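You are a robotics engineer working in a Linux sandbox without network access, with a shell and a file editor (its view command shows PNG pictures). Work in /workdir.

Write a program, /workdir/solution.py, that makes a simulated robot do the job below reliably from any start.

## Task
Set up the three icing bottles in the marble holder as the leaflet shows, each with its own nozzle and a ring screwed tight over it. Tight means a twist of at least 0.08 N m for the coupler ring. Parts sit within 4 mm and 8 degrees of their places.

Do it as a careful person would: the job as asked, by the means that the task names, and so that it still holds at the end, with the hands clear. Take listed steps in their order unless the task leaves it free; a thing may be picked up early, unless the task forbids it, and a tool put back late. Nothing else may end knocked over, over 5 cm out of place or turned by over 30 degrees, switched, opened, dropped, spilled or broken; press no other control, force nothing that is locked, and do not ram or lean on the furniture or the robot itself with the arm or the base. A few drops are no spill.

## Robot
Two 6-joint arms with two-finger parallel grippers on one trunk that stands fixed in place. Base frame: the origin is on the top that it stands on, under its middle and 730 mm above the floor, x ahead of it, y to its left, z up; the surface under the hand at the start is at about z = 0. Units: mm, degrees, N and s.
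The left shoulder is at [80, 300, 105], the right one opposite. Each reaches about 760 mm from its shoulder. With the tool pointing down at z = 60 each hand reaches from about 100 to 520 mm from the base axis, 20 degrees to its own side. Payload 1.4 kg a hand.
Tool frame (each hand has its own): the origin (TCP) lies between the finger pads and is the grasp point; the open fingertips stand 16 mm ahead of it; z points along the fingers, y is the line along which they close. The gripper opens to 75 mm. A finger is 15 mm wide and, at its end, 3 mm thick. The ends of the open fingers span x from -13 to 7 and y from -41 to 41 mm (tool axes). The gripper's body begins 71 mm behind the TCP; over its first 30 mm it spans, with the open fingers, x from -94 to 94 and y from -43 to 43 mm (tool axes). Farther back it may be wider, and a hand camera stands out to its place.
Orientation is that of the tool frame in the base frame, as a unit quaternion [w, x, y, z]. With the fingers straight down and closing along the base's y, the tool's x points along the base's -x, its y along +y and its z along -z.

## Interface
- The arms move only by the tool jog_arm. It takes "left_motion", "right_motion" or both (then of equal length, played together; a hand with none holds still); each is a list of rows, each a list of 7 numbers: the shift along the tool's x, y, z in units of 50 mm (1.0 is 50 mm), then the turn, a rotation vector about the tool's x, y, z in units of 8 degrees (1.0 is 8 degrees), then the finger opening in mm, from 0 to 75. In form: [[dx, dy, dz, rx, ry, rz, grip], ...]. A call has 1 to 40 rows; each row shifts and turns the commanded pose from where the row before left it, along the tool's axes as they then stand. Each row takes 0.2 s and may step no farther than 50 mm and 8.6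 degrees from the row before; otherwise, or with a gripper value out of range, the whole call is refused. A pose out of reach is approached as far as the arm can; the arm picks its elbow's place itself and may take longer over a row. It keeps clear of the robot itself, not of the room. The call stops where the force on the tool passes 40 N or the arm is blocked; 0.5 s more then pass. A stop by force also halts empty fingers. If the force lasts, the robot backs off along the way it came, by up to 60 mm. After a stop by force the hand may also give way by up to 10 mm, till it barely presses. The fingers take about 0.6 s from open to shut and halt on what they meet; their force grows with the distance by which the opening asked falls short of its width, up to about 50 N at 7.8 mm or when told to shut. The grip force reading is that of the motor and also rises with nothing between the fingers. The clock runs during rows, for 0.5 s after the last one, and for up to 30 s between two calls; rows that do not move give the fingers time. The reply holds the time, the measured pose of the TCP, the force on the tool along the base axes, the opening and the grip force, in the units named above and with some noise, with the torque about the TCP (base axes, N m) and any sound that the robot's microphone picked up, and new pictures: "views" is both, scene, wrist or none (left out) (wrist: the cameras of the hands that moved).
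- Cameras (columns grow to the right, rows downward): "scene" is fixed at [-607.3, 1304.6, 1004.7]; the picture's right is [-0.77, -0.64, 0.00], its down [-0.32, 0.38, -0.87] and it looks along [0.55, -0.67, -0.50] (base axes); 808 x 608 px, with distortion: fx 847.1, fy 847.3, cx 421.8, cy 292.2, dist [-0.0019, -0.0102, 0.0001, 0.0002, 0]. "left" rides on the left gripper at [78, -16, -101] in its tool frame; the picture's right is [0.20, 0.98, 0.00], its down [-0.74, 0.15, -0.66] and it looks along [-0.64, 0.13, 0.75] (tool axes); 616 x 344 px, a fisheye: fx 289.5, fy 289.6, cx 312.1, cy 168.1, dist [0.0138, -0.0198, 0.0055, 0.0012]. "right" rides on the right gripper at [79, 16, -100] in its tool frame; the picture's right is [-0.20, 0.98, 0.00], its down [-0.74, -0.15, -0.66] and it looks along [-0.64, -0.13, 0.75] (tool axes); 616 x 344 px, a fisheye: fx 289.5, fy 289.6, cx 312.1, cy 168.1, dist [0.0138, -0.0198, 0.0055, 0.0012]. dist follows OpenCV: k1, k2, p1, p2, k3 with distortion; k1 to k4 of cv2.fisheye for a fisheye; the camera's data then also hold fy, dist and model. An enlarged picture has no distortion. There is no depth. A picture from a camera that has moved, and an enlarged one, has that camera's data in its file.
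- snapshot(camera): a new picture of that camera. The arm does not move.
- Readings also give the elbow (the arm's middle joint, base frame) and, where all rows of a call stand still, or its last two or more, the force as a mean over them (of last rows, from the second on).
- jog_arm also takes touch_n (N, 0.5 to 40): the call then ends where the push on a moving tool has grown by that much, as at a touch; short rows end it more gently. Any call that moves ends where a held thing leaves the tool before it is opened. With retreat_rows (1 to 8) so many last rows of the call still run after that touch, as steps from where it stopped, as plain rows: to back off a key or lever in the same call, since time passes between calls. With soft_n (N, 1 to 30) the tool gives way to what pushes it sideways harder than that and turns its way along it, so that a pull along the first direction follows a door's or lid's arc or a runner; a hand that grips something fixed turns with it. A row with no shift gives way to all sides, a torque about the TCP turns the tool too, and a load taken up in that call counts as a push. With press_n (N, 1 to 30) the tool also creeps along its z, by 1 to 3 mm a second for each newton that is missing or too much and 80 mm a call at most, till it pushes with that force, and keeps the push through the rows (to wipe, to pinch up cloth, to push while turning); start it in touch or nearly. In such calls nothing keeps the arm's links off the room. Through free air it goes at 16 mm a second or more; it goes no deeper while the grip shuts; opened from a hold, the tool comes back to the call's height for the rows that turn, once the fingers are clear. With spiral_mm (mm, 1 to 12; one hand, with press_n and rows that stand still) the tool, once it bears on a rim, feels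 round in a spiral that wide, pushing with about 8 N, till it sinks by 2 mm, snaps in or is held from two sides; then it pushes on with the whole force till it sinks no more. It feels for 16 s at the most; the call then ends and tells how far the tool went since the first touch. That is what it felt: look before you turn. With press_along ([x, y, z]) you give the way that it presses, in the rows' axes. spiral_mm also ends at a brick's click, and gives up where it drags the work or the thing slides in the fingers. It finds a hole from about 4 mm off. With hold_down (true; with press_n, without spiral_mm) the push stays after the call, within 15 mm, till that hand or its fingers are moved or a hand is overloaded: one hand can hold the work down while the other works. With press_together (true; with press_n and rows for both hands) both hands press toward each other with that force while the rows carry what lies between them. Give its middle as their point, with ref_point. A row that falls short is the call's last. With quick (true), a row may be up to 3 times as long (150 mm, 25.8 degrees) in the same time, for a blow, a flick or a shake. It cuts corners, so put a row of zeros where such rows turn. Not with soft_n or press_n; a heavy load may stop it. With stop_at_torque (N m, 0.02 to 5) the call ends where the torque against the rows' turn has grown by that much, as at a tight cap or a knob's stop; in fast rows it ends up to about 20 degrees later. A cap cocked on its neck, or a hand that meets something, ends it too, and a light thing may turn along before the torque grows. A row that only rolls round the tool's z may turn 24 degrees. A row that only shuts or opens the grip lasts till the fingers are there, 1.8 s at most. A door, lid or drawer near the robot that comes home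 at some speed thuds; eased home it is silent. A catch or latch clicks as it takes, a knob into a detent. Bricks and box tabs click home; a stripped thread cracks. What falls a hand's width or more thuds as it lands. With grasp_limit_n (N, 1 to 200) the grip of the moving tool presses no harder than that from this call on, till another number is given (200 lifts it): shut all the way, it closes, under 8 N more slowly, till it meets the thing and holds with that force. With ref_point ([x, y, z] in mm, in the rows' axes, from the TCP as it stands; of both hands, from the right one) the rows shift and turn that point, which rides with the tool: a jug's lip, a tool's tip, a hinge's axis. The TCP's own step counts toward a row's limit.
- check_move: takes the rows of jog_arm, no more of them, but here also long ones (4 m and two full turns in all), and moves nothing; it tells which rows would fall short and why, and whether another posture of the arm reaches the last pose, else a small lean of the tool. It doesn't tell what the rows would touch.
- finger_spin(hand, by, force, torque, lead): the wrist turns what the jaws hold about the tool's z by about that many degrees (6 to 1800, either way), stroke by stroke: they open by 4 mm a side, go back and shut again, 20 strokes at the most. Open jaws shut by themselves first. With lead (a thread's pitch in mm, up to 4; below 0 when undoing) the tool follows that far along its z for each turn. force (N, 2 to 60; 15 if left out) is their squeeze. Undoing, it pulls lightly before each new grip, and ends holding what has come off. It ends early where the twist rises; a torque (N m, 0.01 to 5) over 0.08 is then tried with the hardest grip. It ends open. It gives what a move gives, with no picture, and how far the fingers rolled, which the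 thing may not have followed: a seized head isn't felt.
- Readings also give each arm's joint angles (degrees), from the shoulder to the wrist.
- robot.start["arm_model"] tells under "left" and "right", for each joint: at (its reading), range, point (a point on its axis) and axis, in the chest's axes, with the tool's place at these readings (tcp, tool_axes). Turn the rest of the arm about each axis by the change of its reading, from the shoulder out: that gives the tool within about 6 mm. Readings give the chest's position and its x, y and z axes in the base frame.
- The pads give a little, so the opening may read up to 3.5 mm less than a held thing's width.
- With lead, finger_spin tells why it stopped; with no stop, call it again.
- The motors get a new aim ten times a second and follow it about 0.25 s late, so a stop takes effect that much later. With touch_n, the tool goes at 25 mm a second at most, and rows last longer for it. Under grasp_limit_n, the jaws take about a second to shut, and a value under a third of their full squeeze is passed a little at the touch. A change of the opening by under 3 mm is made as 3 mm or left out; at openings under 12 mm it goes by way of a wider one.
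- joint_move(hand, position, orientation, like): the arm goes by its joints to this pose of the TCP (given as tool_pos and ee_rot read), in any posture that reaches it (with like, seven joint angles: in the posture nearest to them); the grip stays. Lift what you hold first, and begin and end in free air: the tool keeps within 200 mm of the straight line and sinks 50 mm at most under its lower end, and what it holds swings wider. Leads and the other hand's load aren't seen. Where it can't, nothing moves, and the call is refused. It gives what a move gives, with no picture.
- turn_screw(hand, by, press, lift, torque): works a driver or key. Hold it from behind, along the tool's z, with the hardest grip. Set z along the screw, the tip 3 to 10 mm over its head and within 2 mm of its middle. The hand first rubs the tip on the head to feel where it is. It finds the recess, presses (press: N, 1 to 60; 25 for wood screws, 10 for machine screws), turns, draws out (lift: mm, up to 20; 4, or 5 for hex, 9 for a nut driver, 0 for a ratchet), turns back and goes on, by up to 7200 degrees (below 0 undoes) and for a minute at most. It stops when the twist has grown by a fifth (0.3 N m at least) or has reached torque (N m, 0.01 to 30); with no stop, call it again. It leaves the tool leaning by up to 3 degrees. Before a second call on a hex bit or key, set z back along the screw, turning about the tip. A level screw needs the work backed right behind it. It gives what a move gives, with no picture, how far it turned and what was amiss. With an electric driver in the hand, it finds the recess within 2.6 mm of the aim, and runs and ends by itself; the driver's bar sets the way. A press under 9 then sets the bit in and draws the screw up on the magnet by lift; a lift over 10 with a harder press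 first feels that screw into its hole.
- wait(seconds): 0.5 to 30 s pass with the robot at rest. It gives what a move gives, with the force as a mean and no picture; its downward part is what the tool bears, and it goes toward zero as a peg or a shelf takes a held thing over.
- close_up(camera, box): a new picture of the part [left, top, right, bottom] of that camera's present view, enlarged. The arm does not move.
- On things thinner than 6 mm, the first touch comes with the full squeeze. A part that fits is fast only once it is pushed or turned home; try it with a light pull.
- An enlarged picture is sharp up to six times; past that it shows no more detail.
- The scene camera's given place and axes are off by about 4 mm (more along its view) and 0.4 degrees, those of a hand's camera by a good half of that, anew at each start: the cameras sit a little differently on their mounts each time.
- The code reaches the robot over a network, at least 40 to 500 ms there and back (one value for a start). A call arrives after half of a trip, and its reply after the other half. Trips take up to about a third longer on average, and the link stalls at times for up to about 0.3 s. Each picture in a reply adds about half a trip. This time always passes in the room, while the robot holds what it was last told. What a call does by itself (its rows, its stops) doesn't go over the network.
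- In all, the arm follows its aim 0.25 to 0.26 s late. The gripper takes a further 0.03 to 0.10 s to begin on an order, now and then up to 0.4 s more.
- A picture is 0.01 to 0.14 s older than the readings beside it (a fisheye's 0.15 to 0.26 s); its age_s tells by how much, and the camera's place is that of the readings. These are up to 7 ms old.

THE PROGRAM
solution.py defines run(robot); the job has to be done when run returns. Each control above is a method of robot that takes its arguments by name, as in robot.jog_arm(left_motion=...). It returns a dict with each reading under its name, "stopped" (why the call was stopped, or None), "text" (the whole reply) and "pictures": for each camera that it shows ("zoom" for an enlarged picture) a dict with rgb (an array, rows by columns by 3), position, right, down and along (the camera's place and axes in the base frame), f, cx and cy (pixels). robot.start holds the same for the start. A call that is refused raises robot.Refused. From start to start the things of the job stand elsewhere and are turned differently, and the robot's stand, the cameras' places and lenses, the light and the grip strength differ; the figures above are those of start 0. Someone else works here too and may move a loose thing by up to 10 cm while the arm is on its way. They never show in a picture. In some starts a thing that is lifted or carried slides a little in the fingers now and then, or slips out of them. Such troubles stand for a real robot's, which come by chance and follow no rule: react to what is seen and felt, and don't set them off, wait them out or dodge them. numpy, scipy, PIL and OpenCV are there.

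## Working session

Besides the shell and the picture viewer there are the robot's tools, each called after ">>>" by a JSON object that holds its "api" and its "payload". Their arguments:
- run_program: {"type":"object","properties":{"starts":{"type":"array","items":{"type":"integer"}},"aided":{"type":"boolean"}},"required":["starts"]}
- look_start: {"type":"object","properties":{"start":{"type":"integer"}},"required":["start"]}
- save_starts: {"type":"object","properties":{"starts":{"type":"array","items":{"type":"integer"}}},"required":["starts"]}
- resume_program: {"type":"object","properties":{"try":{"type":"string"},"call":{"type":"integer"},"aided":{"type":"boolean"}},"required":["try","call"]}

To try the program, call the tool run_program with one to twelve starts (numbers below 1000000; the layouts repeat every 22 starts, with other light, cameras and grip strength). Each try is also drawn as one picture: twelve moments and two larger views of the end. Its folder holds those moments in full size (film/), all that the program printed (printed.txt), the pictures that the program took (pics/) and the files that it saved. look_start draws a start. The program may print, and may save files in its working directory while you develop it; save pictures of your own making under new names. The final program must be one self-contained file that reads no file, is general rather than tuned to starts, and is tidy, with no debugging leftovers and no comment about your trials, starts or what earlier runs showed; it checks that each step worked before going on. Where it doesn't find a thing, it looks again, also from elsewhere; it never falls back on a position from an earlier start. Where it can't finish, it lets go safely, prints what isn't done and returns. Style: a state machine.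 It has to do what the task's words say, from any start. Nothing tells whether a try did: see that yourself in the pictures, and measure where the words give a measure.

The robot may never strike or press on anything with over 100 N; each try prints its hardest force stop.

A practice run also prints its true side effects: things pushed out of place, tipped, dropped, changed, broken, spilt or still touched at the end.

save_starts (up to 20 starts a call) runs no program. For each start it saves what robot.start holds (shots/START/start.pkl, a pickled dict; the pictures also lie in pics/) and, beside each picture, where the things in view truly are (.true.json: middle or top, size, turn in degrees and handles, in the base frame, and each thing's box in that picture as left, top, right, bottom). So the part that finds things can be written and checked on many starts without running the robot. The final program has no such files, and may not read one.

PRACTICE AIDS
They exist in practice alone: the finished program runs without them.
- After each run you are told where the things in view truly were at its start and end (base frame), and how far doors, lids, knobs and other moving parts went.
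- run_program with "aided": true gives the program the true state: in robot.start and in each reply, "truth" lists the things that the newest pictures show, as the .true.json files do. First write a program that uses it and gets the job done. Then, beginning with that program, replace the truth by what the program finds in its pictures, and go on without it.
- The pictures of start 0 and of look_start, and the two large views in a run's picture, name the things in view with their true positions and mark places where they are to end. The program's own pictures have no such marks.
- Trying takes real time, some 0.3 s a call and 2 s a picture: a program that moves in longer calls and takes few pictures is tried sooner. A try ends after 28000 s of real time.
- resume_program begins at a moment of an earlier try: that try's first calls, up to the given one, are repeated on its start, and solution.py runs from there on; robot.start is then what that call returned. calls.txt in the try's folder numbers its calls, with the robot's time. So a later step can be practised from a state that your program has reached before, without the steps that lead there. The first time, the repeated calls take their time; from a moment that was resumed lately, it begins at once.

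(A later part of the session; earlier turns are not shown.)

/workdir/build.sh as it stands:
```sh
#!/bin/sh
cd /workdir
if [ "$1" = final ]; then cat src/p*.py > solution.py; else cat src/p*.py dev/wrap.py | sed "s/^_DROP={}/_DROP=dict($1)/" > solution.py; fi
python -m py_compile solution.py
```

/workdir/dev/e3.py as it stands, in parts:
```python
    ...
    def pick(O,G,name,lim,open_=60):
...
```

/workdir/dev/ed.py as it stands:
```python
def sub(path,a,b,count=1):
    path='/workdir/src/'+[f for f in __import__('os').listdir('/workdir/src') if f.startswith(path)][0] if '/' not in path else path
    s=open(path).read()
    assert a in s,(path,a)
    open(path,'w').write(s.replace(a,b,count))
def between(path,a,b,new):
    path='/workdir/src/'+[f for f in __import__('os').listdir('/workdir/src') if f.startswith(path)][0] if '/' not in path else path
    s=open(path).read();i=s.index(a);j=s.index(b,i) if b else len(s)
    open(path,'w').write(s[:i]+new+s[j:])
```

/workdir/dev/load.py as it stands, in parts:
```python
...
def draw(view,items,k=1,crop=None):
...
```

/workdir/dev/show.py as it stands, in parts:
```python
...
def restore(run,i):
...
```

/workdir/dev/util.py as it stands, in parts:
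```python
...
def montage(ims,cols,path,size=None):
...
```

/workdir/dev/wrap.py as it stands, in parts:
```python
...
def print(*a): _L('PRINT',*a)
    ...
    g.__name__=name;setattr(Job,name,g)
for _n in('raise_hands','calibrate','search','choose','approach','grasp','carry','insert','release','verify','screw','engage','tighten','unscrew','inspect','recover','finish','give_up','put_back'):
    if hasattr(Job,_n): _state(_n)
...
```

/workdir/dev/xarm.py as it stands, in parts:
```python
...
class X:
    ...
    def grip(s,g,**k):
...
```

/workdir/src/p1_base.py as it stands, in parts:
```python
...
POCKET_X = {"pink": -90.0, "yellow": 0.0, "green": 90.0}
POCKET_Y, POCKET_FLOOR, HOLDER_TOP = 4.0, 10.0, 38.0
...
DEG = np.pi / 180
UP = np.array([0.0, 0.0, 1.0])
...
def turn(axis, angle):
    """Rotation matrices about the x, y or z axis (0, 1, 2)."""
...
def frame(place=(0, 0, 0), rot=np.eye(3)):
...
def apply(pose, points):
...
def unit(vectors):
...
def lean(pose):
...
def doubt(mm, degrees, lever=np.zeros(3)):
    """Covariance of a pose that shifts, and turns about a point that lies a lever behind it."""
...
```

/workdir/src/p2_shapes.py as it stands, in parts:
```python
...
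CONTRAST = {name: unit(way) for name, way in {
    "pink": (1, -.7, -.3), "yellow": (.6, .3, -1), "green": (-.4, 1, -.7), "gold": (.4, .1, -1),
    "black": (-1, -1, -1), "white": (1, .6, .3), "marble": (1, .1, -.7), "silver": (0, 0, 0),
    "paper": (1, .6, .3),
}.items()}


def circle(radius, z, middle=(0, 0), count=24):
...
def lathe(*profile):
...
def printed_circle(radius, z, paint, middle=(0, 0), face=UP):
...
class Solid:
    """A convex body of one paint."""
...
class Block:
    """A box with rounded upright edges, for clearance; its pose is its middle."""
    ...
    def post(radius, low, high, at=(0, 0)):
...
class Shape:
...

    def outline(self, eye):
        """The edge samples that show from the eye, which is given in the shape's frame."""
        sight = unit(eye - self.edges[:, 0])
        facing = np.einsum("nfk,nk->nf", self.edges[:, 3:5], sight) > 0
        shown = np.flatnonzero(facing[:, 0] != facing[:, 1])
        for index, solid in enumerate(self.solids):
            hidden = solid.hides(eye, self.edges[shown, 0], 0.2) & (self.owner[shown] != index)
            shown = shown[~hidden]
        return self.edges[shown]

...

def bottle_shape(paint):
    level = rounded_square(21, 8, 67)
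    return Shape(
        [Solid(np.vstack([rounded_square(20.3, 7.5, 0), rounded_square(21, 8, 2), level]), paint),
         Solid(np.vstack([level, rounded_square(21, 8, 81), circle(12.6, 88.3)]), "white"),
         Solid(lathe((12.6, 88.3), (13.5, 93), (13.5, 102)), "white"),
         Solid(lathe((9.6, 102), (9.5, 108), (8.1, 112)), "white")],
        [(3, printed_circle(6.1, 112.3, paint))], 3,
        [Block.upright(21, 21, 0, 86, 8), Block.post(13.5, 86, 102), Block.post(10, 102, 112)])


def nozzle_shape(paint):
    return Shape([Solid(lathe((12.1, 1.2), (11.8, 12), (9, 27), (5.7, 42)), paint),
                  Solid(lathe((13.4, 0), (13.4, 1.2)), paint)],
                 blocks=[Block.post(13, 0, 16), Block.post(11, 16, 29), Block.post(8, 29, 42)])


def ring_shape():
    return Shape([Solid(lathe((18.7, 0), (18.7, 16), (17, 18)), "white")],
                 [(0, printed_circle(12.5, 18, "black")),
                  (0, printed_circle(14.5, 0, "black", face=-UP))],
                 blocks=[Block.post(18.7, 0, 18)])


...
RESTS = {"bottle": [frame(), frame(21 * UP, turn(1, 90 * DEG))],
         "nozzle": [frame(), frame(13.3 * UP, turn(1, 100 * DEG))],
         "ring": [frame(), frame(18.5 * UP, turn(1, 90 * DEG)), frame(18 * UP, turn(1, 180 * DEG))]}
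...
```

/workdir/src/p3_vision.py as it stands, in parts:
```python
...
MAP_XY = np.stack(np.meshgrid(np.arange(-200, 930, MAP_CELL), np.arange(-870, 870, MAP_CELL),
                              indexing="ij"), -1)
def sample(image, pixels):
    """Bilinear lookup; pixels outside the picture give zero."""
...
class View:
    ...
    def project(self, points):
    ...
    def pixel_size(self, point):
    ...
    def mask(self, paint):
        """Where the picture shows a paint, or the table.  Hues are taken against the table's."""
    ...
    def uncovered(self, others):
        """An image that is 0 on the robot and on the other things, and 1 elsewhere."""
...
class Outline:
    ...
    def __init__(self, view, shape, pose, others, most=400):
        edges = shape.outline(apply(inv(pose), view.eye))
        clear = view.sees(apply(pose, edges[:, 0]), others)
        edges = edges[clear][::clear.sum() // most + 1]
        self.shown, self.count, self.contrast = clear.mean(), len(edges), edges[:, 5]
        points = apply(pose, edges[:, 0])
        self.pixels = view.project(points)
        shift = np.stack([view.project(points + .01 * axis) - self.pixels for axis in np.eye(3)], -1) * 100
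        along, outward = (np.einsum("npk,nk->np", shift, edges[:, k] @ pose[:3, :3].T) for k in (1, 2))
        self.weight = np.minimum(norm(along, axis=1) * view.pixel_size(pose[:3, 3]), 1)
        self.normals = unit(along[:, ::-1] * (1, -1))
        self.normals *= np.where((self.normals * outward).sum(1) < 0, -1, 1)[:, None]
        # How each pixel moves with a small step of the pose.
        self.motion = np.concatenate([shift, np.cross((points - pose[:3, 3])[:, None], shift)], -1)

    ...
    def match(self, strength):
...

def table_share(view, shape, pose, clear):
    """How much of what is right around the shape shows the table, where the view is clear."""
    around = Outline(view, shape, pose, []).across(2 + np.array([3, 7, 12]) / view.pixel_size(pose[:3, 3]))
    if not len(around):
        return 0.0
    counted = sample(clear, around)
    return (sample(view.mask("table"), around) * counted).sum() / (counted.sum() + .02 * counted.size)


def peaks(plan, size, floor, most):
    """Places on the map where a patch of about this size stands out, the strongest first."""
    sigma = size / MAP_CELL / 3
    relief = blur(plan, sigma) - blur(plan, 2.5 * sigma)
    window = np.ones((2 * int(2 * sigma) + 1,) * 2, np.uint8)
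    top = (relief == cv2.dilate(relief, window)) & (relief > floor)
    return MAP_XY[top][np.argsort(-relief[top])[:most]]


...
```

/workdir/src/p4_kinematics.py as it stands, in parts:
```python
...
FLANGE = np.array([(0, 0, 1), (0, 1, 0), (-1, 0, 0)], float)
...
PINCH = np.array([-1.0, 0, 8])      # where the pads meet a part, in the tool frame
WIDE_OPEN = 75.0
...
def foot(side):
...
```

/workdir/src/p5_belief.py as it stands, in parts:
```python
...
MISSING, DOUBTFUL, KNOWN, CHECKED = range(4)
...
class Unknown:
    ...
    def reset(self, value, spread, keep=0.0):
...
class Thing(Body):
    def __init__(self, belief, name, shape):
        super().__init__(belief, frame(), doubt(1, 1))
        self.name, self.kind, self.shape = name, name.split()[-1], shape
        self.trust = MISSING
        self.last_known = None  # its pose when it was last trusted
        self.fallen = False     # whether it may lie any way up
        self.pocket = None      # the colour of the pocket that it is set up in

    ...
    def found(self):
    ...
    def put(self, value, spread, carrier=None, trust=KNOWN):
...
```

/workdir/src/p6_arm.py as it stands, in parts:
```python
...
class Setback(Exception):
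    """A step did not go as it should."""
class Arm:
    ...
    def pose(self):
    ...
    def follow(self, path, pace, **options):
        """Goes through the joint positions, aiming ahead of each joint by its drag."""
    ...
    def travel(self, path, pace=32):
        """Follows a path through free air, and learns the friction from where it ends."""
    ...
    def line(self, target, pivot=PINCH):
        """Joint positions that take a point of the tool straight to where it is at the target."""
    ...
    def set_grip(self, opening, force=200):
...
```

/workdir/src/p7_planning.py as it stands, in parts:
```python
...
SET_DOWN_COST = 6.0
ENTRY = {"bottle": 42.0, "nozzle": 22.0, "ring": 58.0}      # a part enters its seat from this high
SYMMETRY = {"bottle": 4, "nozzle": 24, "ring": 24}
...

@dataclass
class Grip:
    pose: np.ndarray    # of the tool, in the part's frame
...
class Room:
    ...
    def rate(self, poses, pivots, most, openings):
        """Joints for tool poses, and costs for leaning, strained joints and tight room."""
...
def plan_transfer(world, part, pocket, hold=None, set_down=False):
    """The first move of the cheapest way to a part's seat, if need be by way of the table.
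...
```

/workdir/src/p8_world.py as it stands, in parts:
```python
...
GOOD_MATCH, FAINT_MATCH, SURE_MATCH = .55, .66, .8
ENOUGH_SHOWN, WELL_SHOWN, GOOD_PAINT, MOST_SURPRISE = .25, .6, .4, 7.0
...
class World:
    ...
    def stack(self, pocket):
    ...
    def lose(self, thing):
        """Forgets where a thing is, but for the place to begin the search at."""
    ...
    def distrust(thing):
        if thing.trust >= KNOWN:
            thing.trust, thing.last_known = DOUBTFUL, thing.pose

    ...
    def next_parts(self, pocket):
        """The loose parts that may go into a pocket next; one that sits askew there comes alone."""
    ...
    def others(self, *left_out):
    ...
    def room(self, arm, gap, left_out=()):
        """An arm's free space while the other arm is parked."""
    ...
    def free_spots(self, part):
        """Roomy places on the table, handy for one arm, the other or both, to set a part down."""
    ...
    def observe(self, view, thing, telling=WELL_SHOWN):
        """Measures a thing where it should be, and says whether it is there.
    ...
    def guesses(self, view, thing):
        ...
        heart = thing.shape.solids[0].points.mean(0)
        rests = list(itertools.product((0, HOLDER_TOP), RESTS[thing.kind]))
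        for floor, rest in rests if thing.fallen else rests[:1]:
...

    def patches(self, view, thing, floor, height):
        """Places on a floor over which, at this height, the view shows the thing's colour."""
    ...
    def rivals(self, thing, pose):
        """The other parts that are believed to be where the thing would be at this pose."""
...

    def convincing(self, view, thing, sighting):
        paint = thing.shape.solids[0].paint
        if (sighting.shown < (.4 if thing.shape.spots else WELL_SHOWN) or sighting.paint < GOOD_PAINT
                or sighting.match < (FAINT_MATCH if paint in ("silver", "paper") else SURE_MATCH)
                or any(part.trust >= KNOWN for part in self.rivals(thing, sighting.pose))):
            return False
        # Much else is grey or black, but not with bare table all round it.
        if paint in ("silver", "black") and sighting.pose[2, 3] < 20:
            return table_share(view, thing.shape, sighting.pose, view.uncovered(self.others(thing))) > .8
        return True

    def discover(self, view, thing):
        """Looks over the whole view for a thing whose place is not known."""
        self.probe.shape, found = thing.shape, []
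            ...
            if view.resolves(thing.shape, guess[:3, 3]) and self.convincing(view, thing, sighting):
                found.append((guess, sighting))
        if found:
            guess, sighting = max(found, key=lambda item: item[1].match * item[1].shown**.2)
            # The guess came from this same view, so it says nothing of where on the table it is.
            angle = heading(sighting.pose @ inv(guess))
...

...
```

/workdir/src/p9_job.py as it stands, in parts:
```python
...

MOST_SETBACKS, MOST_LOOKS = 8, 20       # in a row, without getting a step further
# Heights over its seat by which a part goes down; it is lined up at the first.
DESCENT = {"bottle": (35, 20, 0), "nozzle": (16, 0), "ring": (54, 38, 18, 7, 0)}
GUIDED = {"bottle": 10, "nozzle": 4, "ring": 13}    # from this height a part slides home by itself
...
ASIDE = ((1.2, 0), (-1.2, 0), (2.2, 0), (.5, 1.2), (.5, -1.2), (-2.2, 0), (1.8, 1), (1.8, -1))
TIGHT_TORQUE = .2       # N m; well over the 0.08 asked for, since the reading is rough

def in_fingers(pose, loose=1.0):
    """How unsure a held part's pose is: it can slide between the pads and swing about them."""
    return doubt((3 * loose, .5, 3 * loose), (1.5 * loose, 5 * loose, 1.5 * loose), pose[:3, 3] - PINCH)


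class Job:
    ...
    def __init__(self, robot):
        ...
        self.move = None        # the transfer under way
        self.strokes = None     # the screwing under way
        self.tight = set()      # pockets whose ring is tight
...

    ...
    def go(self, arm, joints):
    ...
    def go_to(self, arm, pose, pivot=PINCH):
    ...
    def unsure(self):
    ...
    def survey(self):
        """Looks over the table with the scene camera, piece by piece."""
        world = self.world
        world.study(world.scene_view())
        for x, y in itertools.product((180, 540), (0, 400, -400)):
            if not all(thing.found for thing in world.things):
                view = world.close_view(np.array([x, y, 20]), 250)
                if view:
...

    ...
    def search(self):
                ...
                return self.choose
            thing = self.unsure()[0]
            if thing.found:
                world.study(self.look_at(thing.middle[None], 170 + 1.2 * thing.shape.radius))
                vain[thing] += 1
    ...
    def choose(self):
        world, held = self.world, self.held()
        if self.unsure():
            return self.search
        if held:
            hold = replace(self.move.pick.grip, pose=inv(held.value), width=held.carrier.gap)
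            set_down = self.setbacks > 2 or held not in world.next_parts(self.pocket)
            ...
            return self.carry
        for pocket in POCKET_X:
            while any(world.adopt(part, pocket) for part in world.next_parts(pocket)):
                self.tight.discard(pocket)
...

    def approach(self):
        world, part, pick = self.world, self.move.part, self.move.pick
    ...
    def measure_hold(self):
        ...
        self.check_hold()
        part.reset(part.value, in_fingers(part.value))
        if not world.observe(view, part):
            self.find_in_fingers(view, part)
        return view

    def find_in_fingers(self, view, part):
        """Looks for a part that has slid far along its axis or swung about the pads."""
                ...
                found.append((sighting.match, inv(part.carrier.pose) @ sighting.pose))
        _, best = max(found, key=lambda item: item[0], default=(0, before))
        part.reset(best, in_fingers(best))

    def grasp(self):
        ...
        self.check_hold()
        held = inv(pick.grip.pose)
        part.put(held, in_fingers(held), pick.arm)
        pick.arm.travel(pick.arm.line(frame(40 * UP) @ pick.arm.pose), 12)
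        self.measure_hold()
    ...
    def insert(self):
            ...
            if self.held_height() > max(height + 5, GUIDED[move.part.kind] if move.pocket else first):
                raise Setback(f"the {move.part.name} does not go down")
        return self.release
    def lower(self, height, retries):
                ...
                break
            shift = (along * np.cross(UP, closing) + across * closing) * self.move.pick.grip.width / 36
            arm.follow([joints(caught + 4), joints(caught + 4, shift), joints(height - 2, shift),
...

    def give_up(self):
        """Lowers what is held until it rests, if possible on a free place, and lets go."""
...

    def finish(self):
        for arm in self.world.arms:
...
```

```bash
cd /workdir/dev; export OMP_NUM_THREADS=1; cat > e1.py <<'E'
from ed import *
sub('p2','''    def outline(self, eye):
        """The edge samples that show from the eye, which is given in the shape's frame."""
        sight = unit(eye - self.edges[:, 0])
''','''    def outline(self, pose, eye):
        """The edge samples that show from the eye, in the shape's frame."""
        eye = apply(inv(pose), eye)
        sight = unit(eye - self.edges[:, 0])
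''')
sub('p3','shape.outline(apply(inv(pose), view.eye))','shape.outline(pose, view.eye)')
sub('p2','''def bottle_shape(paint):''','''class MirrorNozzle(Shape):
    """Lying down, it mirrors the table and hardly shows, but for the zone that mirrors the room."""

    def outline(self, pose, eye):
        edges = super().outline(pose, eye)
        if lean(pose) < 60 * DEG:
            return edges
        radii, heights = np.transpose(NOZZLE_PROFILE)
        levels, around = np.linspace(heights[0], heights[-1], 19), circle(1, 0, count=120)
        radii = np.interp(levels, heights, radii)
        points = radii[:, None, None] * around + levels[:, None, None] * UP
        normals = unit(around - np.gradient(radii, levels)[:, None, None] * UP)
        sight = unit(apply(inv(pose), eye) - points)
        facing = (sight * normals).sum(-1)
        lit = (facing > 0) & ((2 * facing[..., None] * normals - sight) @ pose[2, :3] > 0)
        sideways = np.broadcast_to(np.cross(UP, around), points.shape)
        lengthways, ends = np.cross(normals, sideways), np.zeros(lit.shape)
        ends[0, ::3], ends[-1, ::6] = -1, 1
        groups = [edges[edges[:, 5].any(1)]]
        for way in (1, -1):
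            for border, along, outward in ((~np.roll(lit, -way, 1), lengthways, sideways),
                                           (ends == way, sideways, lengthways)):
                samples = np.broadcast_arrays(points, along, way * outward, normals, normals, CONTRAST["white"])
                groups.append(np.stack(samples, 2)[lit & border])
        return np.vstack(groups)


def bottle_shape(paint):''')
between('p2','def nozzle_shape','def ring_shape','''def nozzle_shape(paint):
    return (MirrorNozzle if paint == "silver" else Shape)(
        [Solid(lathe(*NOZZLE_PROFILE), paint), Solid(lathe((13.4, 0), (13.4, 1.2)), paint)],
        [(1, printed_circle(11, 0, "black", face=-UP))] * (paint != "black"),
        blocks=[Block.post(13, 0, 16), Block.post(11, 16, 29), Block.post(8, 29, 42)])


''')
sub('p2','''}.items()}
''','''}.items()}
NOZZLE_PROFILE = ((12.1, 1.2), (11.8, 12), (9, 27), (5.7, 42))      # radii and heights
''')
E
python e1.py; cat > t7.py <<'E'
from show import *
# t7.py name run v v v ... : rediscover in each view
name=sys.argv[1].replace('_',' ');ims=[]
for x in sys.argv[2:]:
    if '_' in x: run=x;continue
    w,v,d=restore(run,int(x));th=[t for t in w.parts if t.name==name and not t.pocket];th=([t for t in th if t.fallen] or th)[0]
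    T=[t for t in d['truth'] if all(k in t['name'] for k in name.split())]
    w.lose(th);th.last_known=None;th.fallen=True;t0=time.time();w.discover(v,th)
    if not T: print(x,'not in view',th.found and th.middle);continue
    T=max(T,key=lambda t:t.get('tilt',0));c=np.array(T['centre'],float);px=v.project(c);h=int(45/v.pixel_size(c))
    s=th.found and w.sight(v,th,w.others(th))
    print(x,'%.1fs'%(time.time()-t0),th.found and ((th.middle-c).round(1),round(np.arctan2(th.pose[1,2],th.pose[0,2])/DEG),round(lean(th.pose)/DEG),T.get('tilt'),'m%.2f'%s.match))
    im=draw(v,[(th.shape,th.pose,[],(255,0,0))]*th.found,3);im=cv2.getRectSubPix(im,(6*h,6*h),tuple(3*px+1));im=cv2.resize(im,(200,200),interpolation=cv2.INTER_AREA);cv2.putText(im,x,(4,16),0,.55,(255,255,0),2);ims.append(im)
montage(ims,8,'a.png')
E
sed -i 's/itertools.product((0, HOLDER_TOP), RESTS/itertools.product((0,), RESTS/' ../src/p8_world.py
rm -f ../out/a.png; python t7.py silver_nozzle 019_start16 124 125 126 127 146 147 149 150 151 152 154 155 156 157 158 159
```

```text
124 1.2s (array([ 2.5, -1. , -0.8]), -45, 100, 102, 'm0.75')
125 3.1s False
126 1.6s (array([ 8.8, -2.7, -0.8]), -42, 98, 102, 'm0.84')
127 1.8s (array([ 3.6,  0.8, -1.5]), -47, 101, 102, 'm0.87')
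146 1.4s (array([ 5.3,  0.5, -0.7]), -48, 100, 102, 'm0.83')
147 1.0s (array([ 8.3, -3.9, -0.7]), -48, 99, 102, 'm0.82')
149 2.0s (array([ 0.2, -1.6,  0.5]), -49, 99, 102, 'm0.93')
150 1.0s False
151 2.6s (array([305.1, 225.8,   1.7]), 95, 94, 102, 'm0.80')
152 2.5s False
154 1.3s (array([ 2.7, -1.2,  0. ]), 100, 100, 102, 'm0.79')
155 1.5s (array([ 0.6, -0.8,  0.4]), 98, 100, 102, 'm0.74')
156 1.8s (array([ 2.8, -1.2, -0.2]), 98, 101, 102, 'm0.82')
157 1.9s (array([1.8, 0. , 1.2]), 101, 99, 102, 'm0.82')
158 1.9s (array([ 0.6,  0.1, -0.1]), 104, 100, 102, 'm0.80')
159 2.0s (array([ 3.7, -0.6,  1. ]), 104, 97, 102, 'm0.79')
```

View /workdir/out/a.png

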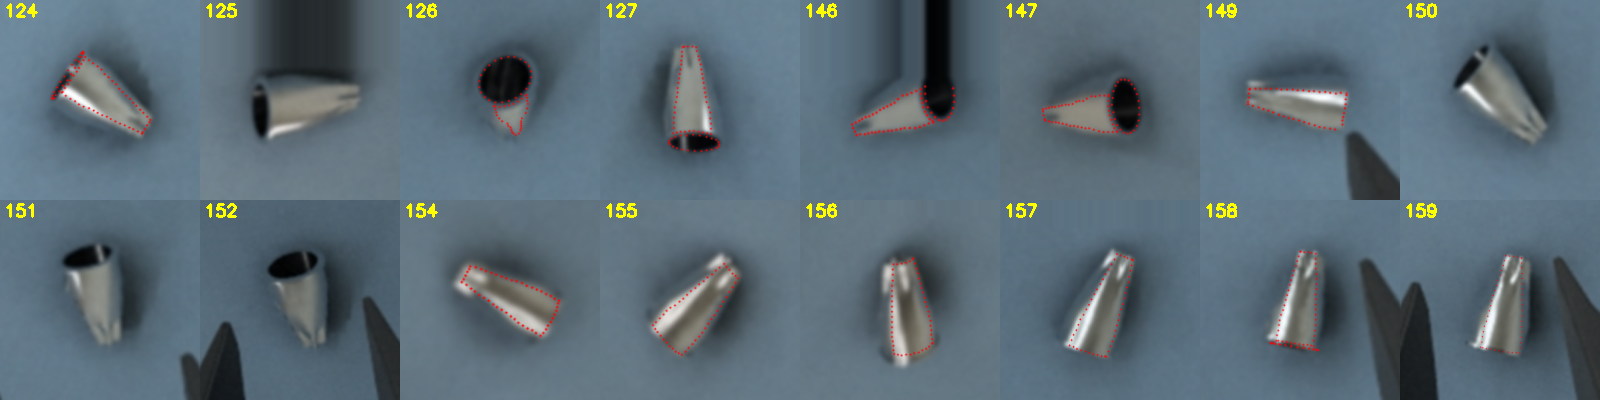

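```bash
cd /workdir/dev; export OMP_NUM_THREADS=1; python - <<'E'
from show import *
for run,i,n in (('019_start8',56,'black'),('019_start16',151,'silver'),('019_start16',157,'silver')):
    w,v,d=restore(run,i);print([t for t in d['truth'] if n in t['name']])
for i in (150,151,152,157):
    w,v,d=restore('019_start16',i);th=w.parts[-1]
    if i==157: w.lose(th);th.last_known=None;w.discover(v,th)
    s=w.sight(v,th,w.others(th));clear=v.uncovered(w.others(th))
    print(i,s.match,s.paint,table_share(v,th.shape,s.pose,clear),table_share(v,th.shape,frame(th.middle*(1,1,0)),clear),th.middle,[p[:2] for p in w.patches(v,th,0,10)],w.leaflet.trust)
    if i==151:
        ims=[v.rgb.astype(np.uint8),np.dstack([v.mask('table')*255]*3).astype(np.uint8)];w.lose(th);th.last_known=None;w.discover(v,th);ims[0]=draw(v,[(th.shape,th.pose,[],(255,0,0))]);montage(ims,2,'a.png')
E
```

```text
[{'name': 'black round nozzle', 'centre': [343.0, -151.0, 10.0], 'size': [26.0, 26.0, 42.0], 'yaw': 22.0, 'tilt': 102, 'foot_top_z': [-11.0, 31.0]}]
[{'name': 'silver star nozzle', 'centre': [281.0, -212.0, 10.0], 'size': [26.0, 26.0, 42.0], 'yaw': -125.0, 'tilt': 102, 'foot_top_z': [-12.0, 32.0]}]
[{'name': 'silver star nozzle', 'centre': [271.0, -107.0, 10.0], 'size': [26.0, 26.0, 42.0], 'yaw': -144.0, 'tilt': 102, 'foot_top_z': [-11.0, 31.0]}]
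150 0.7274085659659174 1.0 0.78176653 0.7512061 [ 282.24 -213.13    9.99] [array([ 274., -204.])] 3
151 0.8905182908977662 1.0 0.7950678 0.9278904 [ 283.83 -212.18    9.89] [array([ 268., -201.]), array([ 292., -216.]), array([574.,  -9.]), array([637., -18.])] 3
152 0.7624222890912044 1.0 0.77399176 0.901766 [ 283.13 -211.78    9.26] [array([ 274., -201.]), array([ 142., -441.]), array([ 163., -381.]), array([ 157., -342.])] 3
157 0.8218177245696223 1.0 0.9792897 0.83300537 [ 272.85 -106.99   11.16] [array([ 274., -114.]), array([568.,  99.]), array([568., 147.]), array([568.,  66.]), array([568.,   9.]), array([628., -15.])] 3
```

View /workdir/out/a.png

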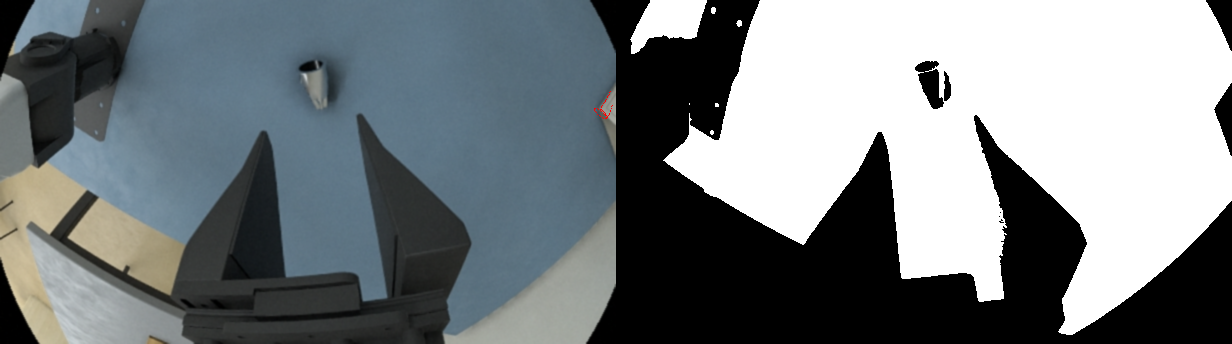

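```bash
cd /workdir/dev; export OMP_NUM_THREADS=1; cat > e1.py <<'E'
from ed import *
between('p3','def table_share','def peaks','''def table_share(view, shape, pose, clear):
    """How much of a band around the shape shows the table, where the view is clear."""
    pixels, size = view.project(apply(pose, shape.points)), view.pixel_size(pose[:3, 3])
    sides = ConvexHull(pixels, qhull_options="QJ").equations
    ticks = np.linspace(pixels.min(0) - 18 / size, pixels.max(0) + 18 / size, 30)
    grid = np.stack(np.meshgrid(*ticks.T), -1)
    gap = (grid @ sides[:, :2].T + sides[:, 2]).max(-1) * size
    band = ((gap > 5) & (gap < 18)) * (1.03 - sample(1 - clear, grid))
    return (sample(view.mask("table"), grid) * band).sum() / (band.sum() + 1e-6)


''')
sub('p2','frame(13.3 * UP, turn(1, 100 * DEG))','frame(14 * UP, turn(1, 102 * DEG))')
sub('p2','@ pose[2, :3] > 0)','@ pose[2, :3] > -.1)')
sub('p8','rests = list(itertools.product((0,), RESTS[thing.kind]))','rests = list(itertools.product((0, HOLDER_TOP) if thing.vain_looks > 5 else (0,), RESTS[thing.kind]))')
sub('p5','''        self.fallen = False ''','''        self.vain_looks = 0     # looks for it since then
        self.fallen = False ''')
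sub('p8','thing.trust, thing.last_known = DOUBTFUL, thing.pose','thing.trust, thing.last_known, thing.vain_looks = DOUBTFUL, thing.pose, 0')
between('p8','    def convincing','    def discover','''    def convincing(self, view, thing, sighting):
        paint, on_table = thing.shape.solids[0].paint, sighting.pose[2, 3] < 25
        needed = FAINT_MATCH if on_table and paint in ("silver", "paper") else SURE_MATCH
        if (sighting.shown < (.4 if thing.shape.spots else WELL_SHOWN)
                or sighting.match < needed or sighting.paint < GOOD_PAINT
                or any(part.trust >= KNOWN for part in self.rivals(thing, sighting.pose))):
            return False
        # Much else is grey or black, but not with bare table all round it.
        if on_table and paint in ("silver", "black"):
            return table_share(view, thing.shape, sighting.pose, view.uncovered(self.others(thing))) > .8
        return True

''')
sub('p9','''            thing = self.unsure()[0]
''','''            thing = self.unsure()[0]
            thing.vain_looks += 1
''')
E
python e1.py; python t7.py silver_nozzle 019_start16 124 126 147 150 151 152 154 156 159; cat > s5.py <<'E'
import re,glob
from show import *
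R={}
for path in sorted(glob.glob('/workdir/runs/%s*/log.txt'%sys.argv[1])):
    run=path.split('/')[-2];st=None;vs=[]
    for l in open(path):
        m=re.match(r'STATE (\w+) call \d+ cpu \d+ ?(.*)',l)
        if m:
            if st=='insert' and len(vs)>2 and 'None' not in name:
                w0=restore(run,vs[0])[0];w,view,d=restore(run,vs[-1]);k=[i for i,p in enumerate(w.parts) if isinstance(p.carrier,Arm)][0];nom=w0.parts[k].value
                out=[]
                for var in ('cur',3,1.5,.8,0):
                    w,view,d=restore(run,vs[-1]);part=w.parts[k];arm=part.carrier;pocket=name.split('->')[1].split()[0];T=d['truth']
                    if var=='cur': part.reset(part.value,in_fingers(part.value))
                    else: part.reset(nom,doubt((var,.5,var),(1.5,5,1.5),nom[:3,3]-PINCH))
                    for t in [part]*(var!=0)+[w.holder]+w.stack(pocket): w.observe(view,t)
                    ref=([w.holder]+w.stack(pocket))[-1]
                    near=lambda t:min([x for x in T if t.kind in x['name']],key=lambda x:norm(x['centre']-t.middle),default=None)
                    if not near(part) or not near(ref): break
                    y=unit(arm.pose[:3,1]*(1,1,0));A=np.array([np.cross(UP,y),y,UP])
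                    e=np.r_[A@((np.array(near(part)['centre'])-near(ref)['centre'])-(part.middle-ref.middle)),near(part).get('tilt',0)-lean(part.pose)/DEG]
                    R.setdefault((part.name if part.kind=='nozzle' else part.kind,str(var)),[]).append(e);out.append(e)
                if out and np.abs(np.array(out)[:,:3]).max()>4: print(run,vs[-1],name[:30],np.array(out)[:,[0,2]].round(0).tolist())
            st=m.group(1)
            if st=='grasp': vs=[]
            if st=='carry': name=m.group(2)
        m=re.match(r'\s+VIEW (\d+)',l)
        if m and st in('grasp','carry','insert'): vs.append(int(m.group(1)))
for k in sorted(R): print(k,len(R[k]),np.median(R[k],0).round(1),np.percentile(np.abs(R[k]),80,axis=0).round(1))
E
python s5.py '01[89]'
```

```text
124 1.2s (array([ 2.6, -0.8, -0.4]), -45, 101, 102, 'm0.72')
126 1.7s (array([ 8.6, -3.1, -0.9]), -44, 99, 102, 'm0.76')
147 1.1s (array([ 8.5, -3.7, -0.4]), -47, 99, 102, 'm0.86')
150 1.2s (array([ 3.4,  0.5, -1. ]), -43, 100, 102, 'm0.70')
151 3.7s (array([-1. , -0.3, -1.4]), -47, 101, 102, 'm0.82')
152 3.0s (array([ 3.4, -1.9, -2.1]), -48, 101, 102, 'm0.75')
154 1.9s (array([-10.4,  -5.9,  11. ]), -126, 6, 102, 'm0.79')
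156 2.2s (array([ 3.7, -3.2, -0.9]), 98, 104, 102, 'm0.83')
159 1.2s False
018_start15 52 silver nozzle right tilt 30 w2 [[0.0, -0.0], [1.0, -0.0], [2.0, 0.0], [3.0, 2.0], [4.0, 2.0]]
018_start21 55 green bottle left tilt 55 w42  [[1.0, -2.0], [1.0, -2.0], [0.0, -2.0], [-1.0, -3.0], [-2.0, -5.0]]
018_start4 36 pink bottle left tilt 55 w42 c [[1.0, -1.0], [1.0, -1.0], [1.0, -1.0], [1.0, -1.0], [1.0, -1.0]]
019_start10 56 silver nozzle right tilt 10 w2 [[6.0, 4.0], [4.0, 2.0], [4.0, 2.0], [4.0, 2.0], [3.0, 3.0]]
019_start14 83 ring right tilt 38 w36 cost 1. [[-3.0, -1.0], [-3.0, -2.0], [-2.0, -2.0], [-1.0, -2.0], [-0.0, -6.0]]
019_start8 62 black nozzle right tilt 80 w25 [[4.0, -4.0], [-1.0, 0.0], [-3.0, 3.0], [-4.0, 3.0], [-7.0, 2.0]]
('black nozzle', '0') 12 [ 1.1  0.3  0.5 -0.3] [2.7 0.8 1.8 0.8]
('black nozzle', '0.8') 12 [1.1 0.2 0.3 0. ] [2.3 0.8 0.8 1.8]
('black nozzle', '1.5') 12 [1.1 0.2 0.1 0.6] [2.3 0.8 0.8 1.8]
('black nozzle', '3') 12 [ 0.9  0.2 -0.1  1.2] [1.4 0.8 0.9 1.8]
('black nozzle', 'cur') 12 [ 0.7  0.3 -0.6  1.5] [2.3 0.8 1.  2.8]
('bottle', '0') 35 [ 1.1  0.  -0.3 -0.1] [1.8 1.1 2.3 0.6]
('bottle', '0.8') 35 [ 0.6 -0.  -0.2  0.4] [1.7 1.1 1.5 0.8]
('bottle', '1.5') 35 [ 0.5  0.  -0.2  0.5] [1.5 1.1 1.3 0.8]
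('bottle', '3') 35 [ 0.6  0.  -0.1  0.6] [1.8 1.1 1.4 0.8]
('bottle', 'cur') 35 [ 0.5 -0.  -0.2  0.6] [1.7 1.1 1.5 0.8]
('gold nozzle', '0') 11 [ 1.7  0.3  1.7 -0.2] [2.6 0.7 2.1 0.7]
('gold nozzle', '0.8') 11 [1.4 0.2 0.7 0.1] [2.  0.7 1.2 0.9]
('gold nozzle', '1.5') 11 [ 1.3  0.2  0.7 -0. ] [1.6 0.7 0.9 0.9]
('gold nozzle', '3') 11 [0.9 0.2 0.6 0.2] [1.2 0.7 0.9 0.9]
('gold nozzle', 'cur') 11 [ 0.6  0.2  0.4 -0.4] [1.1 0.8 0.7 1.1]
('ring', '0') 32 [ 0.6 -0.2 -0.4  0. ] [2.  0.7 1.8 0.7]
('ring', '0.8') 32 [ 0.4 -0.2 -0.5  0.6] [1.4 0.6 1.3 0.8]
('ring', '1.5') 32 [ 0.1 -0.2 -0.7  0.6] [1.5 0.6 1.3 0.9]
('ring', '3') 32 [-0.3 -0.2 -0.9  0.6] [1.4 0.6 1.4 0.8]
('ring', 'cur') 32 [-0.5 -0.2 -0.9  0.6] [1.6 0.6 1.4 0.8]
('silver nozzle', '0') 11 [ 0.8 -0.3  0.7 -0.1] [1.8 0.6 2.3 1. ]
('silver nozzle', '0.8') 11 [ 0.8 -0.3  0.2 -1.2] [2.4 0.5 1.3 2. ]
('silver nozzle', '1.5') 11 [ 1.1 -0.3 -0.1 -0.8] [1.9 0.5 1.2 2. ]
('silver nozzle', '3') 11 [ 0.9 -0.2 -0.1  0.2] [2.3 0.5 1.8 2.6]
('silver nozzle', 'cur') 11 [ 0.8 -0.2 -0.3 -0.2] [3.  0.6 1.7 3. ]
```

```bash
cd /workdir/dev; export OMP_NUM_THREADS=1; cat > e1.py <<'E'
from ed import *
sub('p2','@ pose[2, :3] > -.1)','@ pose[2, :3] > 0)')
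sub('p8','''                found.append((guess, sighting))
        if found:
            guess, sighting = max(found, key=lambda item: item[1].match * item[1].shown**.2)
''','''                # Edges that have the expected contrast say more than edges of any kind.
                telling = 1 + .25 * thing.shape.outline(sighting.pose, view.eye)[:, 5].any(1).mean()
                found.append((sighting.match * sighting.shown**.2 * telling, guess, sighting))
        if found:
            _, guess, sighting = max(found, key=lambda item: item[0])
''')
sub('p7','"nozzle": 22.0','"nozzle": 24.0')
sub('p9','"nozzle": (16, 0)','"nozzle": (19, 0)')
sub('p9','MOST_SETBACKS, MOST_LOOKS = 8, 20 ','MOST_SETBACKS, MOST_LOOKS = 16, 20')
sub('p9','''TIGHT_TORQUE =''','''LEEWAY = {"bottle": 1.5, "nozzle": 2.5, "ring": 1}  # the scale of those shifts
TIGHT_TORQUE =''')
sub('p9','* self.move.pick.grip.width / 36','* LEEWAY[self.move.part.kind]')
sub('p9','doubt((3 * loose, .5, 3 * loose)','doubt((2.5 * loose, .5, 2.5 * loose)')
sub('p9','''        self.strokes = None ''','''        self.hold = None        # how its part was taken up: its pose in the tool frame
        self.jams = 0           # how often it did not go in from this hold
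        self.strokes = None ''')
sub('p9','''        part.reset(part.value, in_fingers(part.value))
        if not world.observe(view, part):
            self.find_in_fingers(view, part)
''','''        part.reset(self.hold, in_fingers(self.hold))
        if not world.observe(view, part) or norm(apply(part.value @ inv(self.hold), PINCH) - PINCH) > 7:
            self.find_in_fingers(view, part)
''')
sub('p9','''        _, best = max(found, key=lambda item: item[0], default=(0, before))
        part.reset(best, in_fingers(best))
''','''        _, self.hold = max(found, key=lambda item: item[0], default=(0, before))
        part.reset(self.hold, in_fingers(self.hold))
''')
sub('p9','''        held = inv(pick.grip.pose)
        part.put(held, in_fingers(held), pick.arm)
''','''        self.hold, self.jams = inv(pick.grip.pose), 0
        part.put(self.hold, in_fingers(self.hold), pick.arm)
''')
between('p9','''            hold = replace(self.move.pick.grip, pose=inv(held.value), width''','''        for pocket in POCKET_X:
            while any''','''            return self.replan
''')
sub('p9','''        world, held = self.world, self.held()
        if self.unsure():
            return self.search
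        if held:
''','''        world = self.world
        if self.unsure():
            return self.search
        if self.held():
''')
sub('p9','''    def approach(self):''','''    def replan(self):
        """Goes on with a part that is still held, or sets it down to take it anew."""
        held = self.held()
        hold = replace(self.move.pick.grip, pose=inv(held.value), width=held.carrier.gap)
        due = held in self.world.next_parts(self.pocket)
        for set_down in (self.jams > 1 or not due, not due):
            move = plan_transfer(self.world, held, self.pocket, hold, set_down)
            if np.isfinite(move.cost):
                self.move = move
                return self.carry
        return self.put_down

    def approach(self):''')
sub('p9','''                raise Setback(f"the {move.part.name} does not go down")''','''                self.jams += 1
                raise Setback(f"the {move.part.name} does not go down")''')
E
python e1.py; sed -n '/^def parked/,/^def hand_balls/p;1,30p' ../src/p4_kinematics.py
```

```text
# ---------------------------------------------------------------------------- kinematics

SIDES = {"left": 1, "right": -1}
JOINT_AXES = (2, 1, 1, 1, 2, 0)
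LINKS = np.array([(20, 0, 105), (0, 0, 264), (245, 0, 60), (74, 0, 0), (0, 0, 0), (166.3, 0, -44)])
FLANGE = np.array([(0, 0, 1), (0, 1, 0), (-1, 0, 0)], float)
JOINTS_LOW = np.array([-140, -70, -61, -85, -82, -113]) * DEG
JOINTS_HIGH = np.array([140, 110, 80, 85, 82, 113]) * DEG
DRAWN_IN = np.array([0, -30, 0, 80, 0, 0]) * DEG
PINCH = np.array([-1.0, 0, 8])      # where the pads meet a part, in the tool frame
WIDE_OPEN = 75.0

# The robot as balls (x, y, z, radius): links in their own frames, the hand in the tool frame.
UPPER_ARM_BALLS = np.linspace((0, 0, 0, 42), (0, 0, 264, 42), 7)
FOREARM_BALLS = np.linspace((40, 0, 55, 38), (215, 0, 60, 31), 6)
WRIST_BALLS = np.array([(0, 0, 0, 38), (40, 0, 10, 34), (85, 0, 0, 34), (74, 0, 65, 40)])
PALM_BALLS = np.array([(-44, 0, z, 33) for z in (-110, -135)]
                      + [(x, y, -80, 17) for x in (-80, -44, -8) for y in (-30, 0, 30)])
CAMERA_BALLS = np.array([(85, -18, -111, 18), (60, -15, -116, 9), (38, -12, -119, 8), (14, -9, -122, 8)])
FINGER_BALLS = np.array([(x, y, z, radius) for y, z, radius, xs in (
    (1.5, 13, 3, (3.5, -3)), (2.5, 2, 4, (3, -13)), (4, -11, 5, (2, -12, -25)),
    (7, -25, 7, (0, -20, -40)), (11, -42, 10, (-3, -30, -58)), (13, -60, 12, (-5, -32, -58, -84)))
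    for x in xs])
MAST_BALLS = np.vstack([np.linspace((0, 0, 70, 32), (-165, 0, 546, 32), 14),
                        [(0, 0, 20, 56), (-163, 0, 610, 35), (-130, 0, 670, 75)]])


def foot(side):
    return np.array([60.0, 300.0 * side, 0])

def parked(side):
    return np.r_[30 * DEG * side, DRAWN_IN[1:]]


def camera_mount(side):
    right, along = np.array([.2024 * side, .9793, 0]), np.array([-.6432, .1333 * side, .754])
    return frame((78.3, -16.2 * side, -101), np.c_[right, np.cross(along, right), along])


def joints_of(side, degrees):
    """The six joint angles used here, from the seven that the robot reads."""
    a = np.asarray(degrees, float)
    return np.array([-side * a[0], a[1], a[3] - 90, a[4], side * (a[5] - 90), -side * a[6]]) * DEG


def link_poses(side, joints):
    """The poses of the six links and, last, of the tool."""
    place, rot, poses = foot(side), np.eye(3), []
    for k, axis in enumerate(JOINT_AXES):
        rot = rot @ turn(axis, joints[..., k])
        poses.append(frame(place, rot))
        place = place + rot @ LINKS[k]
    return poses + [frame(place, rot @ FLANGE)]


def tool_pose(side, joints):
    return link_poses(side, joints)[-1]


def solve_joints(side, pose):
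    """Inverse kinematics with the elbow up; NaN where the pose is out of reach."""
    rot = pose[..., :3, :3] @ FLANGE.T
    wrist = pose[..., :3, 3] - rot @ LINKS[5] - foot(side) - LINKS[0, 2] * UP
    yaw = np.arctan2(wrist[..., 1], wrist[..., 0])
    rest = turn(2, -yaw) @ rot
    swing = np.arcsin(np.clip(rest[..., 1, 0], -1, 1))
    pitch = (np.arctan2(-rest[..., 2, 0], rest[..., 0, 0]) + np.pi / 2) % (2 * np.pi) - np.pi / 2
    roll = np.arctan2(-rest[..., 1, 2], rest[..., 1, 1])
    out = np.hypot(wrist[..., 0], wrist[..., 1]) - LINKS[0, 0] - LINKS[3, 0] * np.cos(pitch)
    rise = wrist[..., 2] + LINKS[3, 0] * np.sin(pitch)
    upper, fore = norm(LINKS[1:3], axis=1)
    cosine = (out**2 + rise**2 - upper**2 - fore**2) / (2 * upper * fore)
    bend = np.arccos(np.where(np.abs(cosine) <= 1, cosine, np.nan))
    shoulder = np.arctan2(out, rise) - np.arctan2(fore * np.sin(bend), upper + fore * np.cos(bend))
    elbow = bend + np.arctan2(LINKS[2, 2], LINKS[2, 0]) - np.pi / 2
    return np.stack([yaw, shoulder, elbow, pitch - shoulder - elbow, swing, roll], -1)


def hand_balls(side, gap):
```

```bash
cd /workdir/dev; export OMP_NUM_THREADS=1; cat > e1.py <<'E'
from ed import *
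between('p9','    def give_up','    def finish','''    def put_down(self):
        """Lays what is held on a free place, as nearly upright as the hand can, and lets go."""
        world, part = self.world, self.held()
        arm, tool = part.carrier, plan_laying(world, part)
        self.go_to(arm, frame(50 * UP) @ tool)
        arm.follow(arm.line(tool), 6)
        arm.set_grip(min(arm.gap + 25, WIDE_OPEN))
        part.fallen = True
        world.lose(part)
        arm.travel(arm.line(frame(50 * UP) @ tool), 12)
        return self.search

    def give_up(self):
        with suppress(*self.troubles):
            if self.held():
                self.put_down()
        for arm in self.world.arms:
            with suppress(*self.troubles):
                if arm.grip == 0:
                    arm.set_grip(min(arm.gap + 18, WIDE_OPEN))
        return self.finish

''')
sub('p7','''@dataclass
class Strokes:''','''def plan_laying(world, part):
    """A tool pose at which the held part just touches a free place of the table."""
    arm, tools = part.carrier, []
    for spot, pitch in itertools.product(world.free_spots(part), range(20, 111, 5)):
        x, y, _ = spot[:3, 3] - foot(arm.side)
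        tool = frame(spot[:3, 3] * (1, 1, 0), turn(2, np.arctan2(y, x)) @ turn(1, pitch * DEG) @ FLANGE)
        lowest = apply(tool @ part.value, part.shape.points)[:, 2].min()
        tools.append(frame(max(1 - lowest, 19) * UP) @ tool)
    tools = np.reshape(tools, (-1, 4, 4))
    costs = world.room(arm, arm.gap).rate(tools, tools[:, :3, 3], 0, np.full(len(tools), 25))[1]
    if np.isinf(costs).all():
        raise Setback(f"the {part.name} cannot be set down")
    return tools[np.argmin(costs + [20 * lean(tool @ part.value) for tool in tools])]


@dataclass
class Strokes:''')
sub('/workdir/dev/wrap.py',"'put_back'","'put_down','replan'")
E
python e1.py; python t7.py silver_nozzle 019_start16 124 126 147 150 151 152 154 156 159;  python - <<'E'
from show import *
for run,i in(('019_start8',63),('019_start16',37),('018_start21',55)):
    w,v,d=restore(run,i);p=[p for p in w.parts if isinstance(p.carrier,Arm)]
    if not p: continue
    p=p[0];w.table[:]=(MAP_XY[...,0]>0)&(MAP_XY[...,0]<700)&(abs(MAP_XY[...,1])<600)
    t=plan_laying(w,p);print(p.name,t[:3,3],lean(t@p.value)/DEG)
    w.table[:]=False
    try: plan_laying(w,p)
    except Setback as e: print(e)
E
cd ..; ./build.sh "bottle=0,nozzle=.7,ring=.7,noscrew=1"
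```

```text
124 1.2s (array([ 2.3, -1. , -0.4]), -45, 101, 102, 'm0.66')
126 1.7s (array([ 8.7, -2.3, -0.5]), -42, 99, 102, 'm0.85')
147 1.1s (array([ 7.9, -3.9, -0.3]), -48, 100, 102, 'm0.81')
150 1.2s (array([ 3. ,  0.1, -1. ]), -42, 100, 102, 'm0.71')
151 2.8s (array([-1.2, -0.6, -1.5]), -47, 102, 102, 'm0.89')
152 2.8s (array([ 3.6, -2. , -2.3]), -47, 102, 102, 'm0.68')
154 1.8s (array([ 2.6, -1.3,  0.1]), 100, 102, 102, 'm0.79')
156 1.8s (array([ 3. , -1.9, -0. ]), 98, 102, 102, 'm0.82')
159 1.2s (array([ 3.6, -0.7,  1.2]), 104, 99, 102, 'm0.82')
black nozzle [220.    45.    27.84] 42.969902876142505
the black nozzle cannot be set down
green bottle [160.    30.    69.51] 0.589459338325186
the green bottle cannot be set down
```

```bash
cd /workdir/dev; python - <<'E'
from ed import *
between('/workdir/dev/wrap.py','_DROP={}','def run(robot)','')
E
cd ..; cat > build.sh <<'E'
#!/bin/sh
cd /workdir
if [ "$1" = final ]; then cat src/p*.py > solution.py; else cat src/p*.py dev/wrap.py > solution.py; fi
python -m py_compile solution.py
E
./build.sh; grep -c inject solution.py; du -sh runs; df -h /workdir | tail -1
```

```text
0
2.5G	runs
/dev/vda        252G  4.0G   78G   5% /
```

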